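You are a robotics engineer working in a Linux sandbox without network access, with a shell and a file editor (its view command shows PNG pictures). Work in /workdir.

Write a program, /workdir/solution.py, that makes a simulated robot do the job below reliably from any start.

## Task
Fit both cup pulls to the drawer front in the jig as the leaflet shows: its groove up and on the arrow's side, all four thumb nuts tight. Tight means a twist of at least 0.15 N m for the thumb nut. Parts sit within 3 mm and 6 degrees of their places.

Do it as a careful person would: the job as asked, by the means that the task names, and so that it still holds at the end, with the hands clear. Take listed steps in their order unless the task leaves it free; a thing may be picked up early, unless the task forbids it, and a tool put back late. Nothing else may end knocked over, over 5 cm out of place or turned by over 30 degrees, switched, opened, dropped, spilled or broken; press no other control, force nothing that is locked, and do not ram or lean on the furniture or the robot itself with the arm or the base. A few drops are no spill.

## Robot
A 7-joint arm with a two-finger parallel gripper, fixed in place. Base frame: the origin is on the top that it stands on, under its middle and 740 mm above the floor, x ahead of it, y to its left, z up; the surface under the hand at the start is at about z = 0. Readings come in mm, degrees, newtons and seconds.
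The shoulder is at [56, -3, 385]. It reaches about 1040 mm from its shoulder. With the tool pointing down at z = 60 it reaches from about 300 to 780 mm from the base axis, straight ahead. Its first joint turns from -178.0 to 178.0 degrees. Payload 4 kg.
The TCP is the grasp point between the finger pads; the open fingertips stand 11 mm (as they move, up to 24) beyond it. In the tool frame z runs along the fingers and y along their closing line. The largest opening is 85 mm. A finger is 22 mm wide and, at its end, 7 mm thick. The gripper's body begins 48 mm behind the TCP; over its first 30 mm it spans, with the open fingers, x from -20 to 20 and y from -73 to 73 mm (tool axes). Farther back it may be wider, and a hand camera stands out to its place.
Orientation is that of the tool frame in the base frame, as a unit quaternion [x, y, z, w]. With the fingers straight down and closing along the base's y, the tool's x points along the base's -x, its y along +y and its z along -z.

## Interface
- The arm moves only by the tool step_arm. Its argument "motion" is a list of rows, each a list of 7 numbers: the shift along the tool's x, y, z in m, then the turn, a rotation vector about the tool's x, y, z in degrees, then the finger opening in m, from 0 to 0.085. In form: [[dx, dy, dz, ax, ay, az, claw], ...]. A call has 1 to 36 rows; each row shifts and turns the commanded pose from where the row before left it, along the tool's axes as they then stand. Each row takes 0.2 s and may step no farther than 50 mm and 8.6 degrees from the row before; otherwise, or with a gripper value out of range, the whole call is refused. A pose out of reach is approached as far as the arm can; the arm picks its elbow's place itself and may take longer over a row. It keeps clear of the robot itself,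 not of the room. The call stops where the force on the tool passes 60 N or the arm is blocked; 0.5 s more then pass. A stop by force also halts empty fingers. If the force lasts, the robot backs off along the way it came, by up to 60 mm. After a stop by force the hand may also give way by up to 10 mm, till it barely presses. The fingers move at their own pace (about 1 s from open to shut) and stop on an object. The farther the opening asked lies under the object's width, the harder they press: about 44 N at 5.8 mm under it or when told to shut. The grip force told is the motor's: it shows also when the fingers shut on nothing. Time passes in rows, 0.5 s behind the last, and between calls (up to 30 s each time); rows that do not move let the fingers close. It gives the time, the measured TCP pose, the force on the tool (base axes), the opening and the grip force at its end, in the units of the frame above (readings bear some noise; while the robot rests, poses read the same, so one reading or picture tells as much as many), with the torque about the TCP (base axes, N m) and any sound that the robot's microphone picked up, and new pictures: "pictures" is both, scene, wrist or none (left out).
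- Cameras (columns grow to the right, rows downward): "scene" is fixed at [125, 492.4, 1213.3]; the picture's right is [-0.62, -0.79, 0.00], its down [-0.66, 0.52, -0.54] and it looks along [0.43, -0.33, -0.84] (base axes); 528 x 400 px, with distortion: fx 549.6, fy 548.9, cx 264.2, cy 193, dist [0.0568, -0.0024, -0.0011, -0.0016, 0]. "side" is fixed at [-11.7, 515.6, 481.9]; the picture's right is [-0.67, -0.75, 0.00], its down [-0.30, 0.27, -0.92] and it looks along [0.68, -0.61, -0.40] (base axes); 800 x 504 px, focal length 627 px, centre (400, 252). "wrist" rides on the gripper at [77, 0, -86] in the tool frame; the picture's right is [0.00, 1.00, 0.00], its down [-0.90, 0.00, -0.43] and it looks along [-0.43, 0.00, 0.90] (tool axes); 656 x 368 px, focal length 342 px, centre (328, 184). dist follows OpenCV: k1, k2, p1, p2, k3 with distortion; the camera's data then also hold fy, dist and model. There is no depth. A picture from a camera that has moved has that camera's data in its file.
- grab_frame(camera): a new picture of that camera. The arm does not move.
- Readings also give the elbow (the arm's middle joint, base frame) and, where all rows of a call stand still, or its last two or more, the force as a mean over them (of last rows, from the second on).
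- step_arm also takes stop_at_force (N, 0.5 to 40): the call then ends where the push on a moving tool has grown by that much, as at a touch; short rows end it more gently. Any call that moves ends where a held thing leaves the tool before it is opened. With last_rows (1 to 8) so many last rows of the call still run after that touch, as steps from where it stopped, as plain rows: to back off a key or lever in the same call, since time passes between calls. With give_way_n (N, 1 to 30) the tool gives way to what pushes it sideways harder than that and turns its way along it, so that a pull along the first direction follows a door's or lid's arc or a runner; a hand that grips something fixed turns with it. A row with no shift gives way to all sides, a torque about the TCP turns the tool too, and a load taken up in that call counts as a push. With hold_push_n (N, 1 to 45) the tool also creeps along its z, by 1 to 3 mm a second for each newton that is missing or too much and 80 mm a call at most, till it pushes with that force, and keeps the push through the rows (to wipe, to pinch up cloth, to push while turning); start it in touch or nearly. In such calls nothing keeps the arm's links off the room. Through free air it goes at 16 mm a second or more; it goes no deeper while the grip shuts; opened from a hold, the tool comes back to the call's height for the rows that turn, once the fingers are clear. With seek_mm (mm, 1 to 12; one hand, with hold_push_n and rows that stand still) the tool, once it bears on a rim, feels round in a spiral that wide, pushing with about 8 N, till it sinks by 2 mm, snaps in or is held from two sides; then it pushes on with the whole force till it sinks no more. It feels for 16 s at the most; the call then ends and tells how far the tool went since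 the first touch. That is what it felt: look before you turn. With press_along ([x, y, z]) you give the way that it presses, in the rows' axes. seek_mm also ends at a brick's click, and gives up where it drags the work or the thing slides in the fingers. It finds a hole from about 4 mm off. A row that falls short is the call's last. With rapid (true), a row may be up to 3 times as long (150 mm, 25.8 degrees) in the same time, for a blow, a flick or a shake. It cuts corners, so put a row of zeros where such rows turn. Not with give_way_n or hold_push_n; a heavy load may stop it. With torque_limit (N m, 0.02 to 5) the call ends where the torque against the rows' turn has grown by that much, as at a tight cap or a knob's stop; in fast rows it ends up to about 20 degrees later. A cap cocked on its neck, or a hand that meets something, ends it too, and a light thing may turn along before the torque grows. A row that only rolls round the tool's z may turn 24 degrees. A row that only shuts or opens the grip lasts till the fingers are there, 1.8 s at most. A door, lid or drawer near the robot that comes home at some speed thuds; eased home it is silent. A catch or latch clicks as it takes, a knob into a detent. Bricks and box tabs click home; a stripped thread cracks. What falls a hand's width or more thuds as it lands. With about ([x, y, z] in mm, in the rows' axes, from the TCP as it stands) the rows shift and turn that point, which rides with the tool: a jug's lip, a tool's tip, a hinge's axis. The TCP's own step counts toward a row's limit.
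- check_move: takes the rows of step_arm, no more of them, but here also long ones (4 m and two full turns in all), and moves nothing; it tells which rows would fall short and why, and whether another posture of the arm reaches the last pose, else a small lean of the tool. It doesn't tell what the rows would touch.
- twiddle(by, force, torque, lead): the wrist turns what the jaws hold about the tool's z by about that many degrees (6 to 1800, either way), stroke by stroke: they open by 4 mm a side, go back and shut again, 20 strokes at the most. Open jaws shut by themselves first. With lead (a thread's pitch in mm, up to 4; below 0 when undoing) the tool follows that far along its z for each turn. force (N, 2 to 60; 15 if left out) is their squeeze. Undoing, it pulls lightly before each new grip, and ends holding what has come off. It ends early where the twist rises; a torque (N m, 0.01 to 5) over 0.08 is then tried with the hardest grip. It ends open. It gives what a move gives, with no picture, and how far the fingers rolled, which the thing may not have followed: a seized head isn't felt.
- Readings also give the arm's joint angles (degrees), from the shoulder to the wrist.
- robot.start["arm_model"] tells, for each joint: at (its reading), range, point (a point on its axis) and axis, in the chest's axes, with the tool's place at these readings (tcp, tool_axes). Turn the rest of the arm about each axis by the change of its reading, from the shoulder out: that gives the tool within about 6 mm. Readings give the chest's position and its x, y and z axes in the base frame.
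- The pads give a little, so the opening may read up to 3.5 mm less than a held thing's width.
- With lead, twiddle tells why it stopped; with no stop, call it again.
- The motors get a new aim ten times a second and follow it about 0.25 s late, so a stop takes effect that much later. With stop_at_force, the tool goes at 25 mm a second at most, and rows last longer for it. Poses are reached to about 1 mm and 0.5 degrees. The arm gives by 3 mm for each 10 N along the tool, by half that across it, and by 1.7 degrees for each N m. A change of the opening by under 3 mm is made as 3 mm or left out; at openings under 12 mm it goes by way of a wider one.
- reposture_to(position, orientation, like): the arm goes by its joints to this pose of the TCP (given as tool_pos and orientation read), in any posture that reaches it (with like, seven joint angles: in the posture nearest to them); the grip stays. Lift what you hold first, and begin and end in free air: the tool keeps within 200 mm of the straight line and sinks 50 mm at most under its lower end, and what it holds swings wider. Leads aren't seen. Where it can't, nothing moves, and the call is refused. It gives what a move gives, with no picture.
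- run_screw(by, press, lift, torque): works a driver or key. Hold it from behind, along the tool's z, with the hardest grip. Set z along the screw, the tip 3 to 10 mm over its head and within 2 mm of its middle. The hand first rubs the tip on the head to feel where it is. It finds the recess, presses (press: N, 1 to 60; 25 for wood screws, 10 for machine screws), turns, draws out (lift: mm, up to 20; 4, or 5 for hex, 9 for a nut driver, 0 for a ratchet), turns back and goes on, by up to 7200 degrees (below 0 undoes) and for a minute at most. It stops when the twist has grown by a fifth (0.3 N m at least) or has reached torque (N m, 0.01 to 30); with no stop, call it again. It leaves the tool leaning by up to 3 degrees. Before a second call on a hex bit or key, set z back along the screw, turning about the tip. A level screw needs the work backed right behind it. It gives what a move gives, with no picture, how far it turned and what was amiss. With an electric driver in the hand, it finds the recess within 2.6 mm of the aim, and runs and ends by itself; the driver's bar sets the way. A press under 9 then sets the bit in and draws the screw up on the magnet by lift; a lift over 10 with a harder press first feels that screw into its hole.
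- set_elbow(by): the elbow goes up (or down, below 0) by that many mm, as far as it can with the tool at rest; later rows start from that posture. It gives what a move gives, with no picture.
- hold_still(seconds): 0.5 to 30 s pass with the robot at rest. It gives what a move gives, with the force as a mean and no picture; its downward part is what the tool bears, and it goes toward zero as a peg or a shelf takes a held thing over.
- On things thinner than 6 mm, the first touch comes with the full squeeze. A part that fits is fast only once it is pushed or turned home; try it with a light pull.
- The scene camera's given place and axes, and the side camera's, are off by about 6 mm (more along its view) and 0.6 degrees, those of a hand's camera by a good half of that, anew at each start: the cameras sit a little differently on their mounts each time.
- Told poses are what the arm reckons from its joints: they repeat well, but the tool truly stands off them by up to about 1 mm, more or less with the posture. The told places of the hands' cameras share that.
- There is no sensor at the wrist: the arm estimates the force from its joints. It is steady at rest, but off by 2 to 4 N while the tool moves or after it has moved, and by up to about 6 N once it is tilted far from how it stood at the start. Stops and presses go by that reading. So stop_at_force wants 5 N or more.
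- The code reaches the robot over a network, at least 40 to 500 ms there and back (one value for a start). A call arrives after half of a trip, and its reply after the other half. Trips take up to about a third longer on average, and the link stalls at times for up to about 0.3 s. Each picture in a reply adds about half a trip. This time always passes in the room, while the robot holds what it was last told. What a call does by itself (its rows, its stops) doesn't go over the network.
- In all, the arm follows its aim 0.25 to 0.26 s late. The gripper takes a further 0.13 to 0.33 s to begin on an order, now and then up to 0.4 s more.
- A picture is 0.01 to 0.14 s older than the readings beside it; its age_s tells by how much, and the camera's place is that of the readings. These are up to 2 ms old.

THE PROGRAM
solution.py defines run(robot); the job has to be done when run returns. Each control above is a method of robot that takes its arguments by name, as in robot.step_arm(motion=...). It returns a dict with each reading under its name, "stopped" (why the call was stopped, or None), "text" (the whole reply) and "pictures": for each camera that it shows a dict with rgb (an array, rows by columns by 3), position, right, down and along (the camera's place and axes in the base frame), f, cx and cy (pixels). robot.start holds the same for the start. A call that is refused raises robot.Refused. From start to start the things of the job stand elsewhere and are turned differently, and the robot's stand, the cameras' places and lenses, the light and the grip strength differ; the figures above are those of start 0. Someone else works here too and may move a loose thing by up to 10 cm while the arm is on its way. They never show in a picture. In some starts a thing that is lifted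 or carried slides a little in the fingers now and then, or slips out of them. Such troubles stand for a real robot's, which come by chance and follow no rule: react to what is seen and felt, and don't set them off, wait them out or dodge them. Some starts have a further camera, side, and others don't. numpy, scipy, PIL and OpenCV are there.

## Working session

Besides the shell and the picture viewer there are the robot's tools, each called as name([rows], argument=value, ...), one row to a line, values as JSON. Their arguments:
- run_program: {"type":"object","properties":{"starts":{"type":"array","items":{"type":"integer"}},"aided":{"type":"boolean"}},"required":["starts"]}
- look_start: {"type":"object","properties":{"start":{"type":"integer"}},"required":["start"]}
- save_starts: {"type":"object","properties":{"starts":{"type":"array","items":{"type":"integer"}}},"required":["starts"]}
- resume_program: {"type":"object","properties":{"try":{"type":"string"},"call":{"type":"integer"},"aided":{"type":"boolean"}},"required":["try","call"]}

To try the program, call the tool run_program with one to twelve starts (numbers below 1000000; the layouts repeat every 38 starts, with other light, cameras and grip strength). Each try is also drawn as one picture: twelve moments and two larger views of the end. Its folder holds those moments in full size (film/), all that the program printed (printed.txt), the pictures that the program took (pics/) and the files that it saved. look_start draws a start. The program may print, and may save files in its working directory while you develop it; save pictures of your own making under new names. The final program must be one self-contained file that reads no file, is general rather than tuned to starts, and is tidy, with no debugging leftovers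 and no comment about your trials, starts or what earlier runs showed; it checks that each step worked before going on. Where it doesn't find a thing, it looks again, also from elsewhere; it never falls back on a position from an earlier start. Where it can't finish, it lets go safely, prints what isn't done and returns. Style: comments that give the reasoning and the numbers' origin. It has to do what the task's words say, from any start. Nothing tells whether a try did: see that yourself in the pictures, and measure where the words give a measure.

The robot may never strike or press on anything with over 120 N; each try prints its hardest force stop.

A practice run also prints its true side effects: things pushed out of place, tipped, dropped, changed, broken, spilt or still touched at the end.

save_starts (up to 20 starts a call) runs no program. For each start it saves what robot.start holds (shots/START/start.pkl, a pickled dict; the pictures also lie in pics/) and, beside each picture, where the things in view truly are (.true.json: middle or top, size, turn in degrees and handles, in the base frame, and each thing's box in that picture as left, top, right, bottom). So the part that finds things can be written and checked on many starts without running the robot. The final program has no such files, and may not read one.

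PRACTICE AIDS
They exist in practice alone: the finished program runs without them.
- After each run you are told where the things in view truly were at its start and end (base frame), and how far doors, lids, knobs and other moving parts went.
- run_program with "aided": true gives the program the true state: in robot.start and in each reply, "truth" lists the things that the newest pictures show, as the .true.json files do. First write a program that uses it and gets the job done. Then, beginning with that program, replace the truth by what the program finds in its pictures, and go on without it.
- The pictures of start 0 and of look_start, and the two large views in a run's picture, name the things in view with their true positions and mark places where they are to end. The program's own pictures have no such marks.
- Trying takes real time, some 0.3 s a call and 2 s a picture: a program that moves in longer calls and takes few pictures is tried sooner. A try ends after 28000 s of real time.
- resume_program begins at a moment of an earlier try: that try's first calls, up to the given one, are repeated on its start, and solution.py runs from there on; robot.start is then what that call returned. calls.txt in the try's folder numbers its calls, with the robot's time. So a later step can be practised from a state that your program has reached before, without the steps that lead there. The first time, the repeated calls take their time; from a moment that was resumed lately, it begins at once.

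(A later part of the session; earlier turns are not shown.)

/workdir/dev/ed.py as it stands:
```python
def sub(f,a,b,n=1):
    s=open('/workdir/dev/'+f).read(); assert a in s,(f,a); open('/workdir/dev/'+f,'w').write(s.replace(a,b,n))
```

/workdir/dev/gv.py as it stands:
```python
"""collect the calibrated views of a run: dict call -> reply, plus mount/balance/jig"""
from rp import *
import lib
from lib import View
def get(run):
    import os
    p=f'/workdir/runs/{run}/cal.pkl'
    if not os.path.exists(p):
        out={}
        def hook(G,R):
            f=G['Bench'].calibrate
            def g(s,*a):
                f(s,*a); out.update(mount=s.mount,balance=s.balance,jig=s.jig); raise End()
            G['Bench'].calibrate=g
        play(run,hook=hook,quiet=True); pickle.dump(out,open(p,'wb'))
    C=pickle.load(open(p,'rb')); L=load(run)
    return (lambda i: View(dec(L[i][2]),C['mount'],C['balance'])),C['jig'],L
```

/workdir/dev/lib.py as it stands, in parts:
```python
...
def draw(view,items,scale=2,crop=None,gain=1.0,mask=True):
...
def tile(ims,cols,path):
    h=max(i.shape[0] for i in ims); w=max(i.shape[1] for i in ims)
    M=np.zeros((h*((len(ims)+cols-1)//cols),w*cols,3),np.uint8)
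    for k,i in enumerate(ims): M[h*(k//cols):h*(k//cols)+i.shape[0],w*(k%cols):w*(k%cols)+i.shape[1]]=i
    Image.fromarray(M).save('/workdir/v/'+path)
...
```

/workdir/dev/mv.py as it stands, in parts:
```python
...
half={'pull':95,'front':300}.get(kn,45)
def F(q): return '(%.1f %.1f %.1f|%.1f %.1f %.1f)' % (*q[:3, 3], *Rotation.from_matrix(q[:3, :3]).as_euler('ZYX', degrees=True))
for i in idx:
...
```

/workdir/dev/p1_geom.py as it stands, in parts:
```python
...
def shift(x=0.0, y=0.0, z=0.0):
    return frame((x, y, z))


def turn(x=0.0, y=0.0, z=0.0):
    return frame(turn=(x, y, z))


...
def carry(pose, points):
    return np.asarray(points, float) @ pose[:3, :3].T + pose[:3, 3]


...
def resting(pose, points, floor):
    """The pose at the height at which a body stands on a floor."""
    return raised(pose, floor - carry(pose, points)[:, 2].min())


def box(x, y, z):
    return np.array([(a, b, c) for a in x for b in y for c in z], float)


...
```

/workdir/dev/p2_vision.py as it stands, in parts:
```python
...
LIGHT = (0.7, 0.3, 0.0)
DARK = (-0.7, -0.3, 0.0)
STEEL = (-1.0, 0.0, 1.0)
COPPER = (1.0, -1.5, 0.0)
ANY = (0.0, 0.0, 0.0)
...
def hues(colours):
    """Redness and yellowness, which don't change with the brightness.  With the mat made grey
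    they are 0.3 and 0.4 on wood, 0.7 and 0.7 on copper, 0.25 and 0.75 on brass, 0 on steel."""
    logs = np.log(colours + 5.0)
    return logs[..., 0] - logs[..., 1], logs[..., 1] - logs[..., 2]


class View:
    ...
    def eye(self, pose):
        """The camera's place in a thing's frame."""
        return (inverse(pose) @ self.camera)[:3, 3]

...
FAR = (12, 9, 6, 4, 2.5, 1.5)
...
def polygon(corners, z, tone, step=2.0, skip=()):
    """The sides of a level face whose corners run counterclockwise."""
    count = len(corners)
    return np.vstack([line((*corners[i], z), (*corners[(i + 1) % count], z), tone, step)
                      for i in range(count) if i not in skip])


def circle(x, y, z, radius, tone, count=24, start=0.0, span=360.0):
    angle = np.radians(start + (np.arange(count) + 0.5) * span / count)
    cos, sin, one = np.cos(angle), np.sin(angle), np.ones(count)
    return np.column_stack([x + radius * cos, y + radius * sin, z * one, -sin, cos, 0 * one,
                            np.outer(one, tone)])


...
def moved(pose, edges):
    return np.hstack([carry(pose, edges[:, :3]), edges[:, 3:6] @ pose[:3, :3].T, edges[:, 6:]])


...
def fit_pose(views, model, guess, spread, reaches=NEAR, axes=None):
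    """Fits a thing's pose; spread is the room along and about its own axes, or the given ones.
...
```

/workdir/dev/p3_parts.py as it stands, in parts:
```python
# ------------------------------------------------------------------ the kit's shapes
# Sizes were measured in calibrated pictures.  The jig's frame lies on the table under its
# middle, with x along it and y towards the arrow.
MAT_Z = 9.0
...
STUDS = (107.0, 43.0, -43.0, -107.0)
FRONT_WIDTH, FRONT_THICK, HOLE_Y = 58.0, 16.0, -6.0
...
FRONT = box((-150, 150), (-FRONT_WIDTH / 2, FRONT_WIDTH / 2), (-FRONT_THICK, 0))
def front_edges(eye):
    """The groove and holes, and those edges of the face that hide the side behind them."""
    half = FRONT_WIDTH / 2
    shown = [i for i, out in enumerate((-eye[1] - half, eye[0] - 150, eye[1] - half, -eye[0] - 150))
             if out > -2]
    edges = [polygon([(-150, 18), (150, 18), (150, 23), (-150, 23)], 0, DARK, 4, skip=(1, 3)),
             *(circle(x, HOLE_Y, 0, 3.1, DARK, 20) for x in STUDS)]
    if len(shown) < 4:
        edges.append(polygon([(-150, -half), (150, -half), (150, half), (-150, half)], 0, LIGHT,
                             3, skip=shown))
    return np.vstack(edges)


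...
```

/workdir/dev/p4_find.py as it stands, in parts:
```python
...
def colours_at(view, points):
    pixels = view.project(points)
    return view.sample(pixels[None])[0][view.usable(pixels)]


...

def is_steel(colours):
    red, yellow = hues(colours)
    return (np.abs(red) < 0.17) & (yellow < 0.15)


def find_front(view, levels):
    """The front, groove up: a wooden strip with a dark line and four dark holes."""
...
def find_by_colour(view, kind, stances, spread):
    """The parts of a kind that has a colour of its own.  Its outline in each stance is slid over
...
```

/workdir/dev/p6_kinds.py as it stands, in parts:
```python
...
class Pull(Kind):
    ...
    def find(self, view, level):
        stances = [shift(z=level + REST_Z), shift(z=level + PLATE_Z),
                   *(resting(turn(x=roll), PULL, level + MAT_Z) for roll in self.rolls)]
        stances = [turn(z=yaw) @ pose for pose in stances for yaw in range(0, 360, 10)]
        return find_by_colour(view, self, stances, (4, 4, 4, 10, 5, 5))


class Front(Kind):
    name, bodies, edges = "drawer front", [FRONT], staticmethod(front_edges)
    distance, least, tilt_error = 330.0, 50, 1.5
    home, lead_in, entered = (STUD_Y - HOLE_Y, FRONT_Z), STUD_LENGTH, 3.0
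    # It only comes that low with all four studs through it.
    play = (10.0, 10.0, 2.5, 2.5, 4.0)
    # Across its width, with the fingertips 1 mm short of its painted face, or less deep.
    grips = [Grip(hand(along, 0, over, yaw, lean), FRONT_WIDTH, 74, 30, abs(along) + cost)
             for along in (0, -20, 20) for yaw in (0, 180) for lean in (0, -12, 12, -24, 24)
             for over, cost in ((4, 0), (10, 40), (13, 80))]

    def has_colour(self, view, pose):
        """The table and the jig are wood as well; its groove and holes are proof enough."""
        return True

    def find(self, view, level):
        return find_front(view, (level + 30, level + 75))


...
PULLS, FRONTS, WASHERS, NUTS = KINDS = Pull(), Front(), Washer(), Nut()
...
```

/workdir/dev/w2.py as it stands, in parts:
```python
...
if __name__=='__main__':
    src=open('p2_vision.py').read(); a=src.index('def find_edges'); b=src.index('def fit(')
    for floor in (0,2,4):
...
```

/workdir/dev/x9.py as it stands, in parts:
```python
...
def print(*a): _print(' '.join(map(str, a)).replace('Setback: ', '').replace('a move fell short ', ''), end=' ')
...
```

run_program(starts=[17,21,34,1,3,4,6,8,11,14], aided=true)

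```text
start 17: the program ran to its end; ended at 374 s after 109 calls; force stops 0; side effects: none; picture: runs/029_start17/film.png
truly, at the start (base frame, mm): drawer front middle [650.0, -193.0, 27.0], turned -180.0 degrees; copper cup pull middle [915.0, -140.0, 41.0], turned -180.0 degrees; copper cup pull middle [915.0, -25.0, 41.0], turned -180.0 degrees; thick washer middle [415.0, -160.0, 19.0], turned -180.0 degrees; thick washer middle [355.0, -160.0, 19.0], turned -180.0 degrees; thick washer middle [415.0, -105.0, 19.0], turned -180.0 degrees; thick washer middle [355.0, -105.0, 19.0], turned -180.0 degrees; thumb nut middle [415.0, -35.0, 16.0], turned 180.0 degrees; thumb nut middle [355.0, -35.0, 16.0], turned 180.0 degrees; thumb nut middle [399.0, 36.0, 16.0], turned -154.0 degrees; thumb nut middle [342.0, 23.0, 16.0], turned -19.0 degrees; pull jig middle [650.0, -90.0, 32.0], turned -180.0 degrees; drawer project board middle [650.0, -70.0, 19.0], turned -180.0 degrees
truly, at the end (base frame, mm): drawer front middle [651.0, -173.0, 27.0], turned 180.0 degrees; copper cup pull middle [726.0, -90.0, 57.0], turned -180.0 degrees; copper cup pull middle [574.0, -90.0, 57.0], turned -180.0 degrees; thick washer middle [415.0, -160.0, 19.0], turned -180.0 degrees; thick washer middle [355.0, -160.0, 19.0], turned -180.0 degrees; thick washer middle [415.0, -105.0, 19.0], turned -180.0 degrees; thick washer middle [355.0, -105.0, 19.0], turned -180.0 degrees; thumb nut middle [415.0, -35.0, 16.0], turned -180.0 degrees; thumb nut middle [355.0, -35.0, 16.0], turned -180.0 degrees; thumb nut middle [399.0, 36.0, 16.0], turned -154.0 degrees; thumb nut middle [342.0, 23.0, 16.0], turned -19.0 degrees
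(DROP ront). no loose drawer front can be found and taken. no loose drawer front can be found and taken. Stopped: 3 tries have failed. Not done: 1 x drawer front to fit, 4 x washer to fit, 4 x thumb nut to fit, 4 x thumb nut to tighten.

start 21: the program ran to its end; ended at 212 s after 74 calls; force stops 0; side effects: none; picture: runs/029_start21/film.png
truly, at the start (base frame, mm): drawer front middle [600.0, -193.0, 27.0], turned -180.0 degrees; copper cup pull middle [865.0, -140.0, 41.0], turned -180.0 degrees; copper cup pull middle [865.0, -25.0, 41.0], turned -180.0 degrees; thick washer middle [365.0, -160.0, 19.0], turned -180.0 degrees; thick washer middle [305.0, -160.0, 19.0], turned -180.0 degrees; thick washer middle [365.0, -105.0, 19.0], turned -180.0 degrees; thick washer middle [305.0, -105.0, 19.0], turned -180.0 degrees; thumb nut middle [365.0, -35.0, 16.0], turned 180.0 degrees; thumb nut middle [305.0, -35.0, 16.0], turned 180.0 degrees; thumb nut middle [365.0, 25.0, 16.0], turned 180.0 degrees; thumb nut middle [300.0, 14.0, 16.0], turned 81.0 degrees; drawer leaflet middle [568.0, -390.0, 133.0], turned -175.0 degrees; pull jig middle [600.0, -90.0, 32.0], turned -180.0 degrees; drawer project board middle [600.0, -70.0, 19.0], turned -180.0 degrees
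truly, at the end (base frame, mm): drawer front middle [601.0, -90.0, 63.0], turned -180.0 degrees; copper cup pull middle [676.0, -90.0, 57.0], turned -180.0 degrees; copper cup pull middle [526.0, -90.0, 57.0], turned 180.0 degrees; thick washer middle [365.0, -160.0, 19.0], turned 180.0 degrees; thick washer middle [305.0, -160.0, 19.0], turned 180.0 degrees; thick washer middle [365.0, -105.0, 19.0], turned 180.0 degrees; thick washer middle [305.0, -105.0, 19.0], turned 180.0 degrees; thumb nut middle [365.0, -35.0, 16.0], turned 180.0 degrees; thumb nut middle [305.0, -35.0, 16.0], turned 180.0 degrees; thumb nut middle [365.0, 25.0, 16.0], turned 180.0 degrees; thumb nut middle [300.0, 14.0, 16.0], turned 81.0 degrees; pull jig middle [600.0, -90.0, 32.0], turned 180.0 degrees; drawer project board middle [600.0, -70.0, 19.0], turned 180.0 degrees
Done.

start 34: the program ran to its end; ended at 262 s after 83 calls; force stops 0; side effects: none; picture: runs/029_start34/film.png
truly, at the start (base frame, mm): drawer front middle [600.0, -143.0, 27.0], turned -180.0 degrees; copper cup pull middle [865.0, -90.0, 41.0], turned -180.0 degrees; copper cup pull middle [865.0, 25.0, 41.0], turned -180.0 degrees; thick washer middle [365.0, -110.0, 19.0], turned -180.0 degrees; thick washer middle [305.0, -110.0, 19.0], turned -180.0 degrees; thick washer middle [365.0, -55.0, 19.0], turned -180.0 degrees; thick washer middle [305.0, -55.0, 19.0], turned -180.0 degrees; thumb nut middle [365.0, 15.0, 16.0], turned 180.0 degrees; thumb nut middle [305.0, 15.0, 16.0], turned 180.0 degrees; thumb nut middle [365.0, 75.0, 16.0], turned 180.0 degrees; thumb nut middle [290.0, 90.0, 16.0], turned 59.0 degrees; drawer leaflet middle [603.0, -330.0, 133.0], turned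 170.0 degrees; pull jig middle [600.0, -40.0, 32.0], turned -180.0 degrees; drawer project board middle [600.0, -20.0, 19.0], turned -180.0 degrees
truly, at the end (base frame, mm): drawer front middle [600.0, -40.0, 63.0], turned 180.0 degrees; copper cup pull middle [674.0, -40.0, 57.0], turned 180.0 degrees; copper cup pull middle [525.0, -40.0, 57.0], turned -180.0 degrees; thick washer middle [365.0, -110.0, 19.0], turned 180.0 degrees; thick washer middle [305.0, -110.0, 19.0], turned 180.0 degrees; thick washer middle [365.0, -55.0, 19.0], turned 180.0 degrees; thick washer middle [305.0, -55.0, 19.0], turned 180.0 degrees; thumb nut middle [365.0, 15.0, 16.0], turned 180.0 degrees; thumb nut middle [305.0, 15.0, 16.0], turned 180.0 degrees; thumb nut middle [365.0, 75.0, 16.0], turned 180.0 degrees; thumb nut middle [290.0, 90.0, 16.0], turned 59.0 degrees; pull jig middle [600.0, -40.0, 32.0], turned 180.0 degrees; drawer project board middle [600.0, -20.0, 19.0], turned -180.0 degrees
Done.

start 1: the program ran to its end; ended at 389 s after 101 calls; force stops 0; side effects: none; picture: runs/029_start1/film.png
truly, at the start (base frame, mm): drawer front middle [650.0, -93.0, 27.0], turned -180.0 degrees; copper cup pull middle [915.0, -40.0, 41.0], turned -180.0 degrees; copper cup pull middle [915.0, 75.0, 41.0], turned -180.0 degrees; thick washer middle [415.0, -60.0, 19.0], turned -180.0 degrees; thick washer middle [355.0, -60.0, 19.0], turned -180.0 degrees; thick washer middle [415.0, -5.0, 19.0], turned -180.0 degrees; thick washer middle [355.0, -5.0, 19.0], turned -180.0 degrees; thumb nut middle [415.0, 65.0, 16.0], turned 180.0 degrees; thumb nut middle [355.0, 65.0, 16.0], turned 180.0 degrees; thumb nut middle [398.0, 141.0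, 16.0], turned -94.0 degrees; thumb nut middle [355.0, 125.0, 16.0], turned 180.0 degrees; drawer leaflet middle [688.0, -314.0, 133.0], turned 178.0 degrees
truly, at the end (base frame, mm): drawer front middle [649.0, -65.0, 27.0], turned -180.0 degrees; copper cup pull middle [725.0, 10.0, 57.0], turned 180.0 degrees; copper cup pull middle [576.0, 10.0, 57.0], turned 180.0 degrees; thick washer middle [415.0, -60.0, 19.0], turned -180.0 degrees; thick washer middle [355.0, -60.0, 19.0], turned -180.0 degrees; thick washer middle [415.0, -5.0, 19.0], turned -180.0 degrees; thick washer middle [355.0, -5.0, 19.0], turned -180.0 degrees; thumb nut middle [415.0, 65.0, 16.0], turned -180.0 degrees; thumb nut middle [355.0, 65.0, 16.0], turned -180.0 degrees; thumb nut middle [398.0, 141.0, 16.0], turned -94.0 degrees; thumb nut middle [355.0, 125.0, 16.0], turned -180.0 degrees
(DROP ront). no loose drawer front can be found and taken. no loose drawer front can be found and taken. Stopped: 3 tries have failed. Not done: 1 x drawer front to fit, 4 x washer to fit, 4 x thumb nut to fit, 4 x thumb nut to tighten.

start 3: the program ran to its end; ended at 244 s after 79 calls; force stops 0; side effects: none; picture: runs/029_start3/film.png
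truly, at the start (base frame, mm): drawer front middle [600.0, -43.0, 27.0], turned -180.0 degrees; copper cup pull middle [865.0, 10.0, 41.0], turned -180.0 degrees; copper cup pull middle [865.0, 125.0, 41.0], turned -180.0 degrees; thick washer middle [365.0, -10.0, 19.0], turned -180.0 degrees; thick washer middle [305.0, -10.0, 19.0], turned -180.0 degrees; thick washer middle [365.0, 45.0, 19.0], turned -180.0 degrees; thick washer middle [305.0, 45.0, 19.0], turned -180.0 degrees; thumb nut middle [365.0, 115.0, 16.0], turned 180.0 degrees; thumb nut middle [305.0, 115.0, 16.0], turned 180.0 degrees; thumb nut middle [365.0, 175.0, 16.0], turned 180.0 degrees; thumb nut middle [305.0, 175.0, 16.0], turned 180.0 degrees
truly, at the end (base frame, mm): drawer front middle [602.0, 59.0, 63.0], turned -180.0 degrees; copper cup pull middle [676.0, 60.0, 57.0], turned -180.0 degrees; copper cup pull middle [526.0, 60.0, 57.0], turned -180.0 degrees; thick washer middle [365.0, -10.0, 19.0], turned -180.0 degrees; thick washer middle [305.0, -10.0, 19.0], turned -180.0 degrees; thick washer middle [365.0, 45.0, 19.0], turned -180.0 degrees; thick washer middle [305.0, 45.0, 19.0], turned -180.0 degrees; thumb nut middle [365.0, 115.0, 16.0], turned -180.0 degrees; thumb nut middle [305.0, 115.0, 16.0], turned -180.0 degrees; thumb nut middle [365.0, 175.0, 16.0], turned -180.0 degrees; thumb nut middle [305.0, 175.0, 16.0], turned -180.0 degrees; pull jig middle [600.0, 60.0, 32.0], turned -180.0 degrees; drawer project board middle [600.0, 80.0, 19.0], turned -180.0 degrees
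the way to the drawer front at +0 mm along the jig is barred. Done.

start 4: the program ran to its end; ended at 388 s after 102 calls; force stops 0; side effects: none; picture: runs/029_start4/film.png
truly, at the start (base frame, mm): drawer front middle [600.0, -193.0, 27.0], turned -180.0 degrees; copper cup pull middle [865.0, -140.0, 41.0], turned -180.0 degrees; copper cup pull middle [865.0, -25.0, 41.0], turned -180.0 degrees; thick washer middle [365.0, -160.0, 19.0], turned -180.0 degrees; thick washer middle [305.0, -160.0, 19.0], turned -180.0 degrees; thick washer middle [365.0, -105.0, 19.0], turned -180.0 degrees; thick washer middle [305.0, -105.0, 19.0], turned -180.0 degrees; thumb nut middle [365.0, -35.0, 16.0], turned 180.0 degrees; thumb nut middle [305.0, -35.0, 16.0], turned 180.0 degrees; thumb nut middle [365.0, 25.0, 16.0], turned 180.0 degrees; thumb nut middle [305.0, 25.0, 16.0], turned 180.0 degrees; drawer leaflet middle [596.0, -410.0, 133.0], turned 162.0 degrees
truly, at the end (base frame, mm): drawer front middle [601.0, -166.0, 27.0], turned -180.0 degrees; copper cup pull middle [676.0, -90.0, 57.0], turned 180.0 degrees; copper cup pull middle [525.0, -90.0, 57.0], turned -180.0 degrees; thick washer middle [365.0, -160.0, 19.0], turned -180.0 degrees; thick washer middle [305.0, -160.0, 19.0], turned -180.0 degrees; thick washer middle [365.0, -105.0, 19.0], turned -180.0 degrees; thick washer middle [305.0, -105.0, 19.0], turned -180.0 degrees; thumb nut middle [365.0, -35.0, 16.0], turned 180.0 degrees; thumb nut middle [305.0, -35.0, 16.0], turned 180.0 degrees; thumb nut middle [365.0, 25.0, 16.0], turned -180.0 degrees; thumb nut middle [305.0, 25.0, 16.0], turned -180.0 degrees
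(DROP ront). no loose drawer front can be found and taken. no loose drawer front can be found and taken. Stopped: 3 tries have failed. Not done: 1 x drawer front to fit, 4 x washer to fit, 4 x thumb nut to fit, 4 x thumb nut to tighten.

start 6: the program ran to its end; ended at 214 s after 70 calls; force stops 0; side effects: none; picture: runs/029_start6/film.png
truly, at the start (base frame, mm): drawer front middle [600.0, -43.0, 27.0], turned -180.0 degrees; copper cup pull middle [865.0, 10.0, 41.0], turned -180.0 degrees; copper cup pull middle [865.0, 125.0, 41.0], turned -180.0 degrees; thick washer middle [365.0, -10.0, 19.0], turned -180.0 degrees; thick washer middle [305.0, -10.0, 19.0], turned -180.0 degrees; thick washer middle [365.0, 45.0, 19.0], turned -180.0 degrees; thick washer middle [305.0, 45.0, 19.0], turned -180.0 degrees; thumb nut middle [365.0, 115.0, 16.0], turned 180.0 degrees; thumb nut middle [305.0, 115.0, 16.0], turned 180.0 degrees; thumb nut middle [357.0, 167.0, 16.0], turned -13.0 degrees; thumb nut middle [305.0, 175.0, 16.0], turned 180.0 degrees; pull jig middle [600.0, 60.0, 32.0], turned -180.0 degrees; drawer project board middle [600.0, 80.0, 19.0], turned -180.0 degrees; drawer leaflet middle [662.0, -225.0, 133.0], turned -177.0 degrees
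truly, at the end (base frame, mm): drawer front middle [601.0, 60.0, 63.0], turned 180.0 degrees; copper cup pull middle [676.0, 60.0, 57.0], turned 180.0 degrees; copper cup pull middle [525.0, 60.0, 57.0], turned 179.0 degrees; thick washer middle [365.0, -10.0, 19.0], turned -180.0 degrees; thick washer middle [305.0, -10.0, 19.0], turned -180.0 degrees; thick washer middle [365.0, 45.0, 19.0], turned -180.0 degrees; thick washer middle [305.0, 45.0, 19.0], turned -180.0 degrees; thumb nut middle [365.0, 115.0, 16.0], turned -180.0 degrees; thumb nut middle [305.0, 115.0, 16.0], turned -180.0 degrees; thumb nut middle [357.0, 167.0, 16.0], turned -13.0 degrees; thumb nut middle [305.0, 175.0, 16.0], turned -180.0 degrees; pull jig middle [600.0, 60.0, 32.0], turned -180.0 degrees; drawer project board middle [600.0, 80.0, 19.0], turned -180.0 degrees
Done.

start 8: the program ran to its end; ended at 207 s after 68 calls; force stops 0; side effects: none; picture: runs/029_start8/film.png
truly, at the start (base frame, mm): drawer front middle [650.0, -193.0, 27.0], turned -180.0 degrees; copper cup pull middle [915.0, -140.0, 41.0], turned -180.0 degrees; copper cup pull middle [915.0, -25.0, 41.0], turned -180.0 degrees; thick washer middle [415.0, -160.0, 19.0], turned -180.0 degrees; thick washer middle [355.0, -160.0, 19.0], turned -180.0 degrees; thick washer middle [415.0, -105.0, 19.0], turned -180.0 degrees; thick washer middle [355.0, -105.0, 19.0], turned -180.0 degrees; thumb nut middle [415.0, -35.0, 16.0], turned 180.0 degrees; thumb nut middle [355.0, -35.0, 16.0], turned 180.0 degrees; thumb nut middle [415.0, 25.0, 16.0], turned 180.0 degrees; thumb nut middle [355.0, 25.0, 16.0], turned 180.0 degrees; drawer leaflet middle [634.0, -380.0, 133.0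], turned -171.0 degrees
truly, at the end (base frame, mm): drawer front middle [650.0, -90.0, 63.0], turned 180.0 degrees; copper cup pull middle [725.0, -90.0, 57.0], turned -180.0 degrees; copper cup pull middle [575.0, -90.0, 57.0], turned 180.0 degrees; thick washer middle [415.0, -160.0, 19.0], turned 180.0 degrees; thick washer middle [355.0, -160.0, 19.0], turned -180.0 degrees; thick washer middle [415.0, -105.0, 19.0], turned -180.0 degrees; thick washer middle [355.0, -105.0, 19.0], turned -180.0 degrees; thumb nut middle [415.0, -35.0, 16.0], turned -180.0 degrees; thumb nut middle [355.0, -35.0, 16.0], turned -180.0 degrees; thumb nut middle [415.0, 25.0, 16.0], turned -180.0 degrees; thumb nut middle [355.0, 25.0, 16.0], turned -180.0 degrees; pull jig middle [650.0, -90.0, 32.0], turned -180.0 degrees; drawer project board middle [650.0, -70.0, 19.0], turned -180.0 degrees
Done.

start 11: the program ran to its end; ended at 255 s after 79 calls; force stops 0; side effects: none; picture: runs/029_start11/film.png
truly, at the start (base frame, mm): drawer front middle [650.0, -193.0, 27.0], turned -180.0 degrees; copper cup pull middle [915.0, -140.0, 41.0], turned -180.0 degrees; copper cup pull middle [915.0, -25.0, 41.0], turned -180.0 degrees; thick washer middle [415.0, -160.0, 19.0], turned -180.0 degrees; thick washer middle [355.0, -160.0, 19.0], turned -180.0 degrees; thick washer middle [415.0, -105.0, 19.0], turned -180.0 degrees; thick washer middle [355.0, -105.0, 19.0], turned -180.0 degrees; thumb nut middle [428.0, -44.0, 16.0], turned -107.0 degrees; thumb nut middle [355.0, -35.0, 16.0], turned 180.0 degrees; thumb nut middle [415.0, 25.0, 16.0], turned 180.0 degrees; thumb nut middle [367.0, 29.0, 16.0], turned -78.0 degrees; drawer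 leaflet middle [695.0, -416.0, 133.0], turned -163.0 degrees
truly, at the end (base frame, mm): drawer front middle [650.0, -90.0, 63.0], turned -180.0 degrees; copper cup pull middle [726.0, -90.0, 57.0], turned -180.0 degrees; copper cup pull middle [575.0, -89.0, 57.0], turned 180.0 degrees; thick washer middle [415.0, -160.0, 19.0], turned -180.0 degrees; thick washer middle [355.0, -160.0, 19.0], turned -180.0 degrees; thick washer middle [415.0, -105.0, 19.0], turned -180.0 degrees; thick washer middle [355.0, -105.0, 19.0], turned -180.0 degrees; thumb nut middle [428.0, -44.0, 16.0], turned -107.0 degrees; thumb nut middle [355.0, -35.0, 16.0], turned -180.0 degrees; thumb nut middle [415.0, 25.0, 16.0], turned -180.0 degrees; thumb nut middle [367.0, 29.0, 16.0], turned -78.0 degrees; pull jig middle [650.0, -90.0, 32.0], turned 180.0 degrees; drawer project board middle [650.0, -70.0, 19.0], turned -180.0 degrees
Done.

start 14: the program ran to its end; ended at 208 s after 74 calls; force stops 0; side effects: none; picture: runs/029_start14/film.png
truly, at the start (base frame, mm): drawer front middle [600.0, -143.0, 27.0], turned -180.0 degrees; copper cup pull middle [865.0, -90.0, 41.0], turned -180.0 degrees; copper cup pull middle [865.0, 25.0, 41.0], turned -180.0 degrees; thick washer middle [365.0, -110.0, 19.0], turned -180.0 degrees; thick washer middle [305.0, -110.0, 19.0], turned -180.0 degrees; thick washer middle [365.0, -55.0, 19.0], turned -180.0 degrees; thick washer middle [305.0, -55.0, 19.0], turned -180.0 degrees; thumb nut middle [365.0, 15.0, 16.0], turned 180.0 degrees; thumb nut middle [305.0, 15.0, 16.0], turned 180.0 degrees; thumb nut middle [365.0, 75.0, 16.0], turned 180.0 degrees; thumb nut middle [305.0, 75.0, 16.0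], turned 180.0 degrees; drawer leaflet middle [473.0, -364.0, 133.0], turned -162.0 degrees
truly, at the end (base frame, mm): drawer front middle [601.0, -40.0, 63.0], turned 180.0 degrees; copper cup pull middle [675.0, -40.0, 57.0], turned 180.0 degrees; copper cup pull middle [525.0, -40.0, 57.0], turned -179.0 degrees; thick washer middle [365.0, -110.0, 19.0], turned -180.0 degrees; thick washer middle [305.0, -110.0, 19.0], turned -180.0 degrees; thick washer middle [365.0, -55.0, 19.0], turned -180.0 degrees; thick washer middle [305.0, -55.0, 19.0], turned -180.0 degrees; thumb nut middle [365.0, 15.0, 16.0], turned -180.0 degrees; thumb nut middle [305.0, 15.0, 16.0], turned -180.0 degrees; thumb nut middle [365.0, 75.0, 16.0], turned -180.0 degrees; thumb nut middle [305.0, 75.0, 16.0], turned -180.0 degrees; pull jig middle [600.0, -40.0, 32.0], turned 180.0 degrees; drawer project board middle [600.0, -20.0, 19.0], turned -180.0 degrees
Done.
```

```bash
cd /workdir; for s in 17 1 4 3 34 11; do echo == $s; grep -A5 -m1 "SETB" runs/029_start$s/trace.txt | cut -c1-130; done; grep -c . runs/029_start*/trace.txt | tr '\n' ' '; grep -B6 -m1 SETB runs/029_start3/trace.txt
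```

```text
== 17
#69 SETBACK a move fell short (DROP ront)
#71 jig (649.7 -90.2 0.3|-0.1 0.0 -0.0)
#77 measure front None hint (648.8 -104.9 38.3|0.0 0.0 0.0)
#91 SETBACK no loose drawer front can be found and taken
#93 jig (649.7 -90.2 0.3|-0.1 0.0 -0.0)
#107 SETBACK no loose drawer front can be found and taken
== 1
#61 SETBACK a move fell short (DROP ront)
#63 jig (650.1 10.1 0.4|0.0 0.0 -0.0)
#69 measure front None hint (650.0 9.8 38.4|0.0 0.0 0.0)
#83 SETBACK no loose drawer front can be found and taken
#85 jig (650.1 10.1 0.4|0.0 0.0 -0.0)
#99 SETBACK no loose drawer front can be found and taken
== 4
#62 SETBACK a move fell short (DROP ront)
#64 jig (600.2 -89.8 -0.4|-0.0 0.0 0.0)
#70 measure front None hint (600.0 -90.0 37.6|0.0 0.0 0.0)
#84 SETBACK no loose drawer front can be found and taken
#86 jig (600.2 -89.8 -0.4|-0.0 0.0 0.0)
#100 SETBACK no loose drawer front can be found and taken
== 3
#64 SETBACK the way to the drawer front at +0 mm along the jig is barred
#75 jig (600.1 60.5 -0.0|0.0 -0.0 0.0)
#77 measure front (602.0 59.9 71.5|0.1 -0.1 0.1) true 602 59 63 y-180 t0
#77  sits True (1.9 -0.6 1.1|0.1 -0.1 0.1)
== 34
== 11
runs/029_start1/trace.txt:23 runs/029_start11/trace.txt:22 runs/029_start14/trace.txt:20 runs/029_start17/trace.txt:24 runs/029_start21/trace.txt:21 runs/029_start3/trace.txt:22 runs/029_start34/trace.txt:21 runs/029_start4/trace.txt:23 runs/029_start6/trace.txt:21 runs/029_start8/trace.txt:21 #48  in (0.7 -0.0 0.7|0.1 -0.1 -0.0)
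#53 measure pull (525.7 60.6 54.6|0.2 0.8 0.5) true 526 60 57 y-180 t0
#53  sits True (0.6 0.2 0.2|0.2 0.8 0.5)
#55 measure front (600.3 -42.5 35.2|0.1 -0.0 0.0) true 600 -43 27 y-180 t0
#59  took lean 0 roll -5 w 58.0 cost 0
#62  seat (0.5 0.4 -0.0|0.1 0.0 -0.0)
#64 SETBACK the way to the drawer front at +0 mm along the jig is barred
```

```bash
cd /workdir/dev; cat > t24.py <<'E'
import gv
from lib import *
ims=[]
for run in sys.argv[1:]:
    V,jig,L=gv.get(run)
    k=[i for i,(n,kw,r) in enumerate(L) if 'DROP' in (r.get('stopped') or '')][0]
    print(run,k,L[k][2]['tool_pos'],jig[:2,3],[ (t['centre'],t['yaw'],t['tilt']) for t in L[k+4][2].get('truth',[]) if 'front' in t['name']])
    ims.append(draw(V(k+4),[],0.75,mask=False))
tile(ims,3,'a.png')
E
python t24.py 029_start17 029_start1 029_start4
```

```text
Traceback (most recent call last):
  File "/workdir/dev/t24.py", line 6, in <module>
    k=[i for i,(n,kw,r) in enumerate(L) if 'DROP' in (r.get('stopped') or '')][0]
      ~~~~~~~~~~~~~~~~~~~~~~~~~~~~~~~~~~~~~~~~~~~~~~~~~~~~~~~~~~~~~~~~~~~~~~~~^^^
IndexError: list index out of range
```

View /workdir/v/a.png

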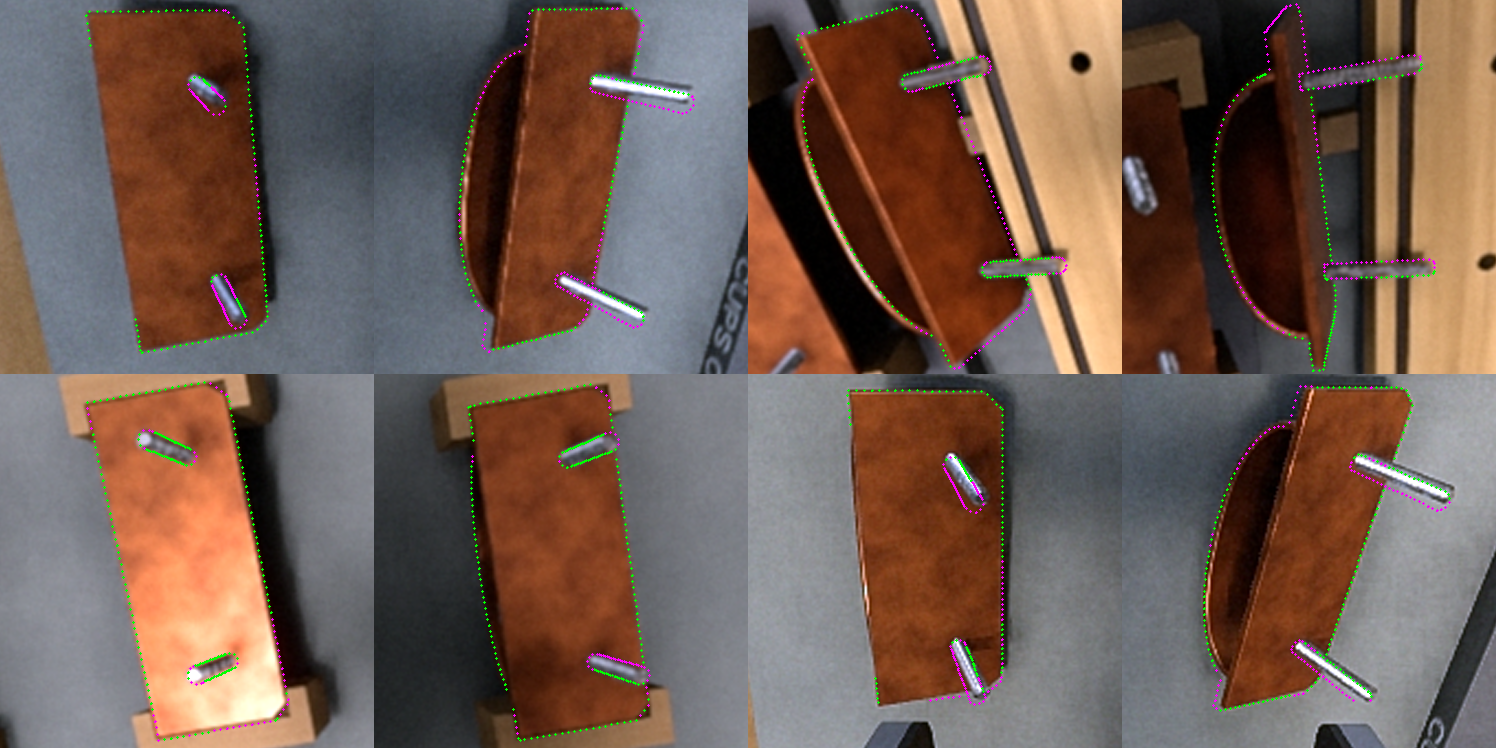

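```bash
cd /workdir/dev; cat > t24.py <<'E'
import gv
from lib import *
ims=[]
for run,k in (('029_start17',69),('029_start1',61),('029_start4',62)):
    V,jig,L=gv.get(run)
    print(run,k,L[k][2]['tool_pos'],jig[:2,3],[ (t['centre'],t['yaw'],t['tilt']) for t in L[k+4][2].get('truth',[]) if 'front' in t['name']])
    ims.append(draw(V(k+4),[],0.75,mask=False))
tile(ims,3,'a.png')
E
python t24.py
```

```text
029_start17 69 [648.8, -104.9, 131.9] [649.71 -90.2 ] [([651.0, -173.0, 27.0], 180.0, 180)]
029_start1 61 [650.0, 9.8, 131.4] [650.13  10.15] [([649.0, -65.0, 27.0], -180.0, 180)]
029_start4 62 [600.0, -90.0, 130.9] [600.16 -89.82] [([601.0, -166.0, 27.0], -180.0, 180)]
```

View /workdir/v/a.png

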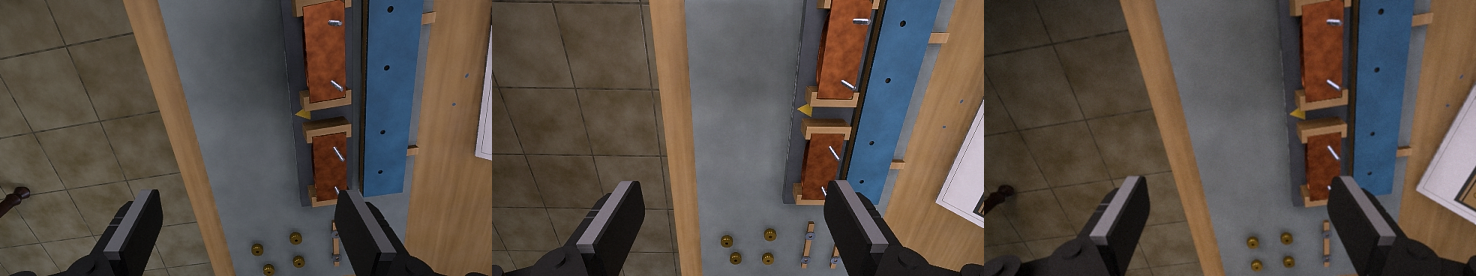

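```bash
cd /workdir/dev; cat > /tmp/e.py <<'E'
from ed import sub
sub('p2_vision.py','''STEEL = (-1.0, 0.0, 1.0)
''','''STEEL = BLUE = (-1.0, 0.0, 1.0)
''')
sub('p3_parts.py','''    """The groove and holes, and those edges of the face that hide the side behind them."""
    half = FRONT_WIDTH / 2
    shown = [i for i, out in enumerate((-eye[1] - half, eye[0] - 150, eye[1] - half, -eye[0] - 150))
             if out > -2]
    edges = [polygon([(-150, 18), (150, 18), (150, 23), (-150, 23)], 0, DARK, 4, skip=(1, 3)),
             *(circle(x, HOLE_Y, 0, 3.1, DARK, 20) for x in STUDS)]
    if len(shown) < 4:
        edges.append(polygon([(-150, -half), (150, -half), (150, half), (-150, half)], 0, LIGHT,
                             3, skip=shown))
    return np.vstack(edges)
''','''    """The marks and the rim of the face that is turned to the eye.  The grooved face is bare
    wood like the sides, so there only those edges count that hide the side behind them."""
    half = FRONT_WIDTH / 2
    corners = [(-150, -half), (150, -half), (150, half), (-150, half)]
    if eye[2] < 0:
        edges = [polygon(corners, 0, BLUE, 4), *(circle(x, -HOLE_Y, 0, 3.1, DARK) for x in STUDS)]
        return moved(shift(z=-FRONT_THICK) @ turn(x=180), np.vstack(edges))
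    shown = [i for i, out in enumerate((-eye[1] - half, eye[0] - 150, eye[1] - half, -eye[0] - 150))
             if out > -2]
    edges = [polygon([(-150, 18), (150, 18), (150, 23), (-150, 23)], 0, DARK, 4, skip=(1, 3)),
             *(circle(x, HOLE_Y, 0, 3.1, DARK, 20) for x in STUDS)]
    if len(shown) < 4:
        edges.append(polygon(corners, 0, LIGHT, 3, skip=shown))
    return np.vstack(edges)
''')
sub('p4_find.py','''def is_steel(colours):''','''def is_blue(colours):
    return sum(hues(colours)) < -0.45


def is_steel(colours):''')
sub('p6_kinds.py','''    name, bodies, edges = "drawer front", [FRONT], staticmethod(front_edges)
''','''    name, bodies = "drawer front", [FRONT]
    edges, colour = map(staticmethod, (front_edges, is_blue))
''')
sub('p6_kinds.py','''        return find_front(view, (level + 30, level + 75))
''','''        """By its groove or, if it has tumbled, by its painted face."""
        stances = [resting(turn(z=yaw) @ turn(x=roll), FRONT, level + MAT_Z + 5)
                   for roll in (180, 140, -140) for yaw in range(0, 360, 6)]
        return (find_front(view, (level + 30, level + 75))
                or find_by_colour(view, self, stances, (5, 5, 6, 12, 2, 3)))
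''')
E
PYTHONPATH=.:$PYTHONPATH python /tmp/e.py; cat > t24.py <<'E'
import gv,time
from lib import *
def F(q): return '(%.1f %.1f %.1f|%.1f %.1f %.1f)' % (*q[:3, 3], *Rotation.from_matrix(q[:3, :3]).as_euler('ZYX', degrees=True))
ims=[]
for run,k in (('029_start17',69),('029_start1',61),('029_start4',62)):
    V,jig,L=gv.get(run); vs=[]
    for i in range(k+3,k+9):
        if not L[i][2].get('pictures'): continue
        v=V(i); t=time.time(); f=FRONTS.find(v,jig[2,3]); print(run,i,[F(p) for p in f],'%.1fs'%(time.time()-t))
        if f: vs.append(v); P=f[0]
    q,sh,c=fit_pose(vs[:2],front_edges,P,(3,3,4,5,5,3),FAR[1:]); print(' pair',F(q),sh,c)
    col=colours_at(vs[0],carry(q,box(range(-90,90,30),(10,),(-16,)))); print(' hues',np.median(hues(col),1))
    ims.append(draw(vs[0],[(q,front_edges)],1.3,(220,0,600,368),mask=False))
tile(ims,3,'a.png')
E
python t24.py
```

```text
029_start17 72 ['(673.2 -172.2 16.4|-0.3 0.1 -177.4)'] 2.9s
029_start17 73 ['(669.9 -175.0 16.8|-0.2 -0.2 178.7)'] 2.8s
029_start17 74 ['(651.2 -172.5 19.5|-0.2 0.0 -179.6)'] 2.2s
029_start17 77 ['(651.1 -173.3 19.4|-0.3 -0.1 179.9)'] 2.1s
 pair (651.2 -173.4 19.3|-0.3 -0.0 179.7) 1.0 477
 hues [-0.31 -0.28]
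029_start1 64 ['(669.8 -63.6 17.8|0.3 -0.1 -173.6)'] 2.8s
029_start1 65 ['(689.0 -69.6 13.1|0.5 -0.5 177.7)'] 2.8s
029_start1 66 ['(648.5 -66.0 20.4|0.4 0.2 179.9)'] 2.2s
029_start1 69 ['(648.7 -65.3 19.7|0.3 -0.1 -179.1)'] 1.8s
 pair (648.8 -65.4 19.4|0.3 -0.0 179.8) 1.0 465
 hues [-0.32 -0.28]
029_start4 65 ['(623.2 -164.4 15.5|0.6 0.2 -175.4)'] 2.9s
029_start4 66 ['(625.3 -169.0 14.1|0.6 -0.1 178.1)'] 2.9s
029_start4 67 ['(599.9 -166.5 18.4|0.4 0.2 -179.1)'] 2.2s
029_start4 70 ['(600.7 -166.5 19.1|0.4 -0.1 179.4)'] 2.1s
 pair (600.7 -166.3 18.8|0.5 0.1 179.9) 1.0 460
 hues [-0.34 -0.3 ]
```

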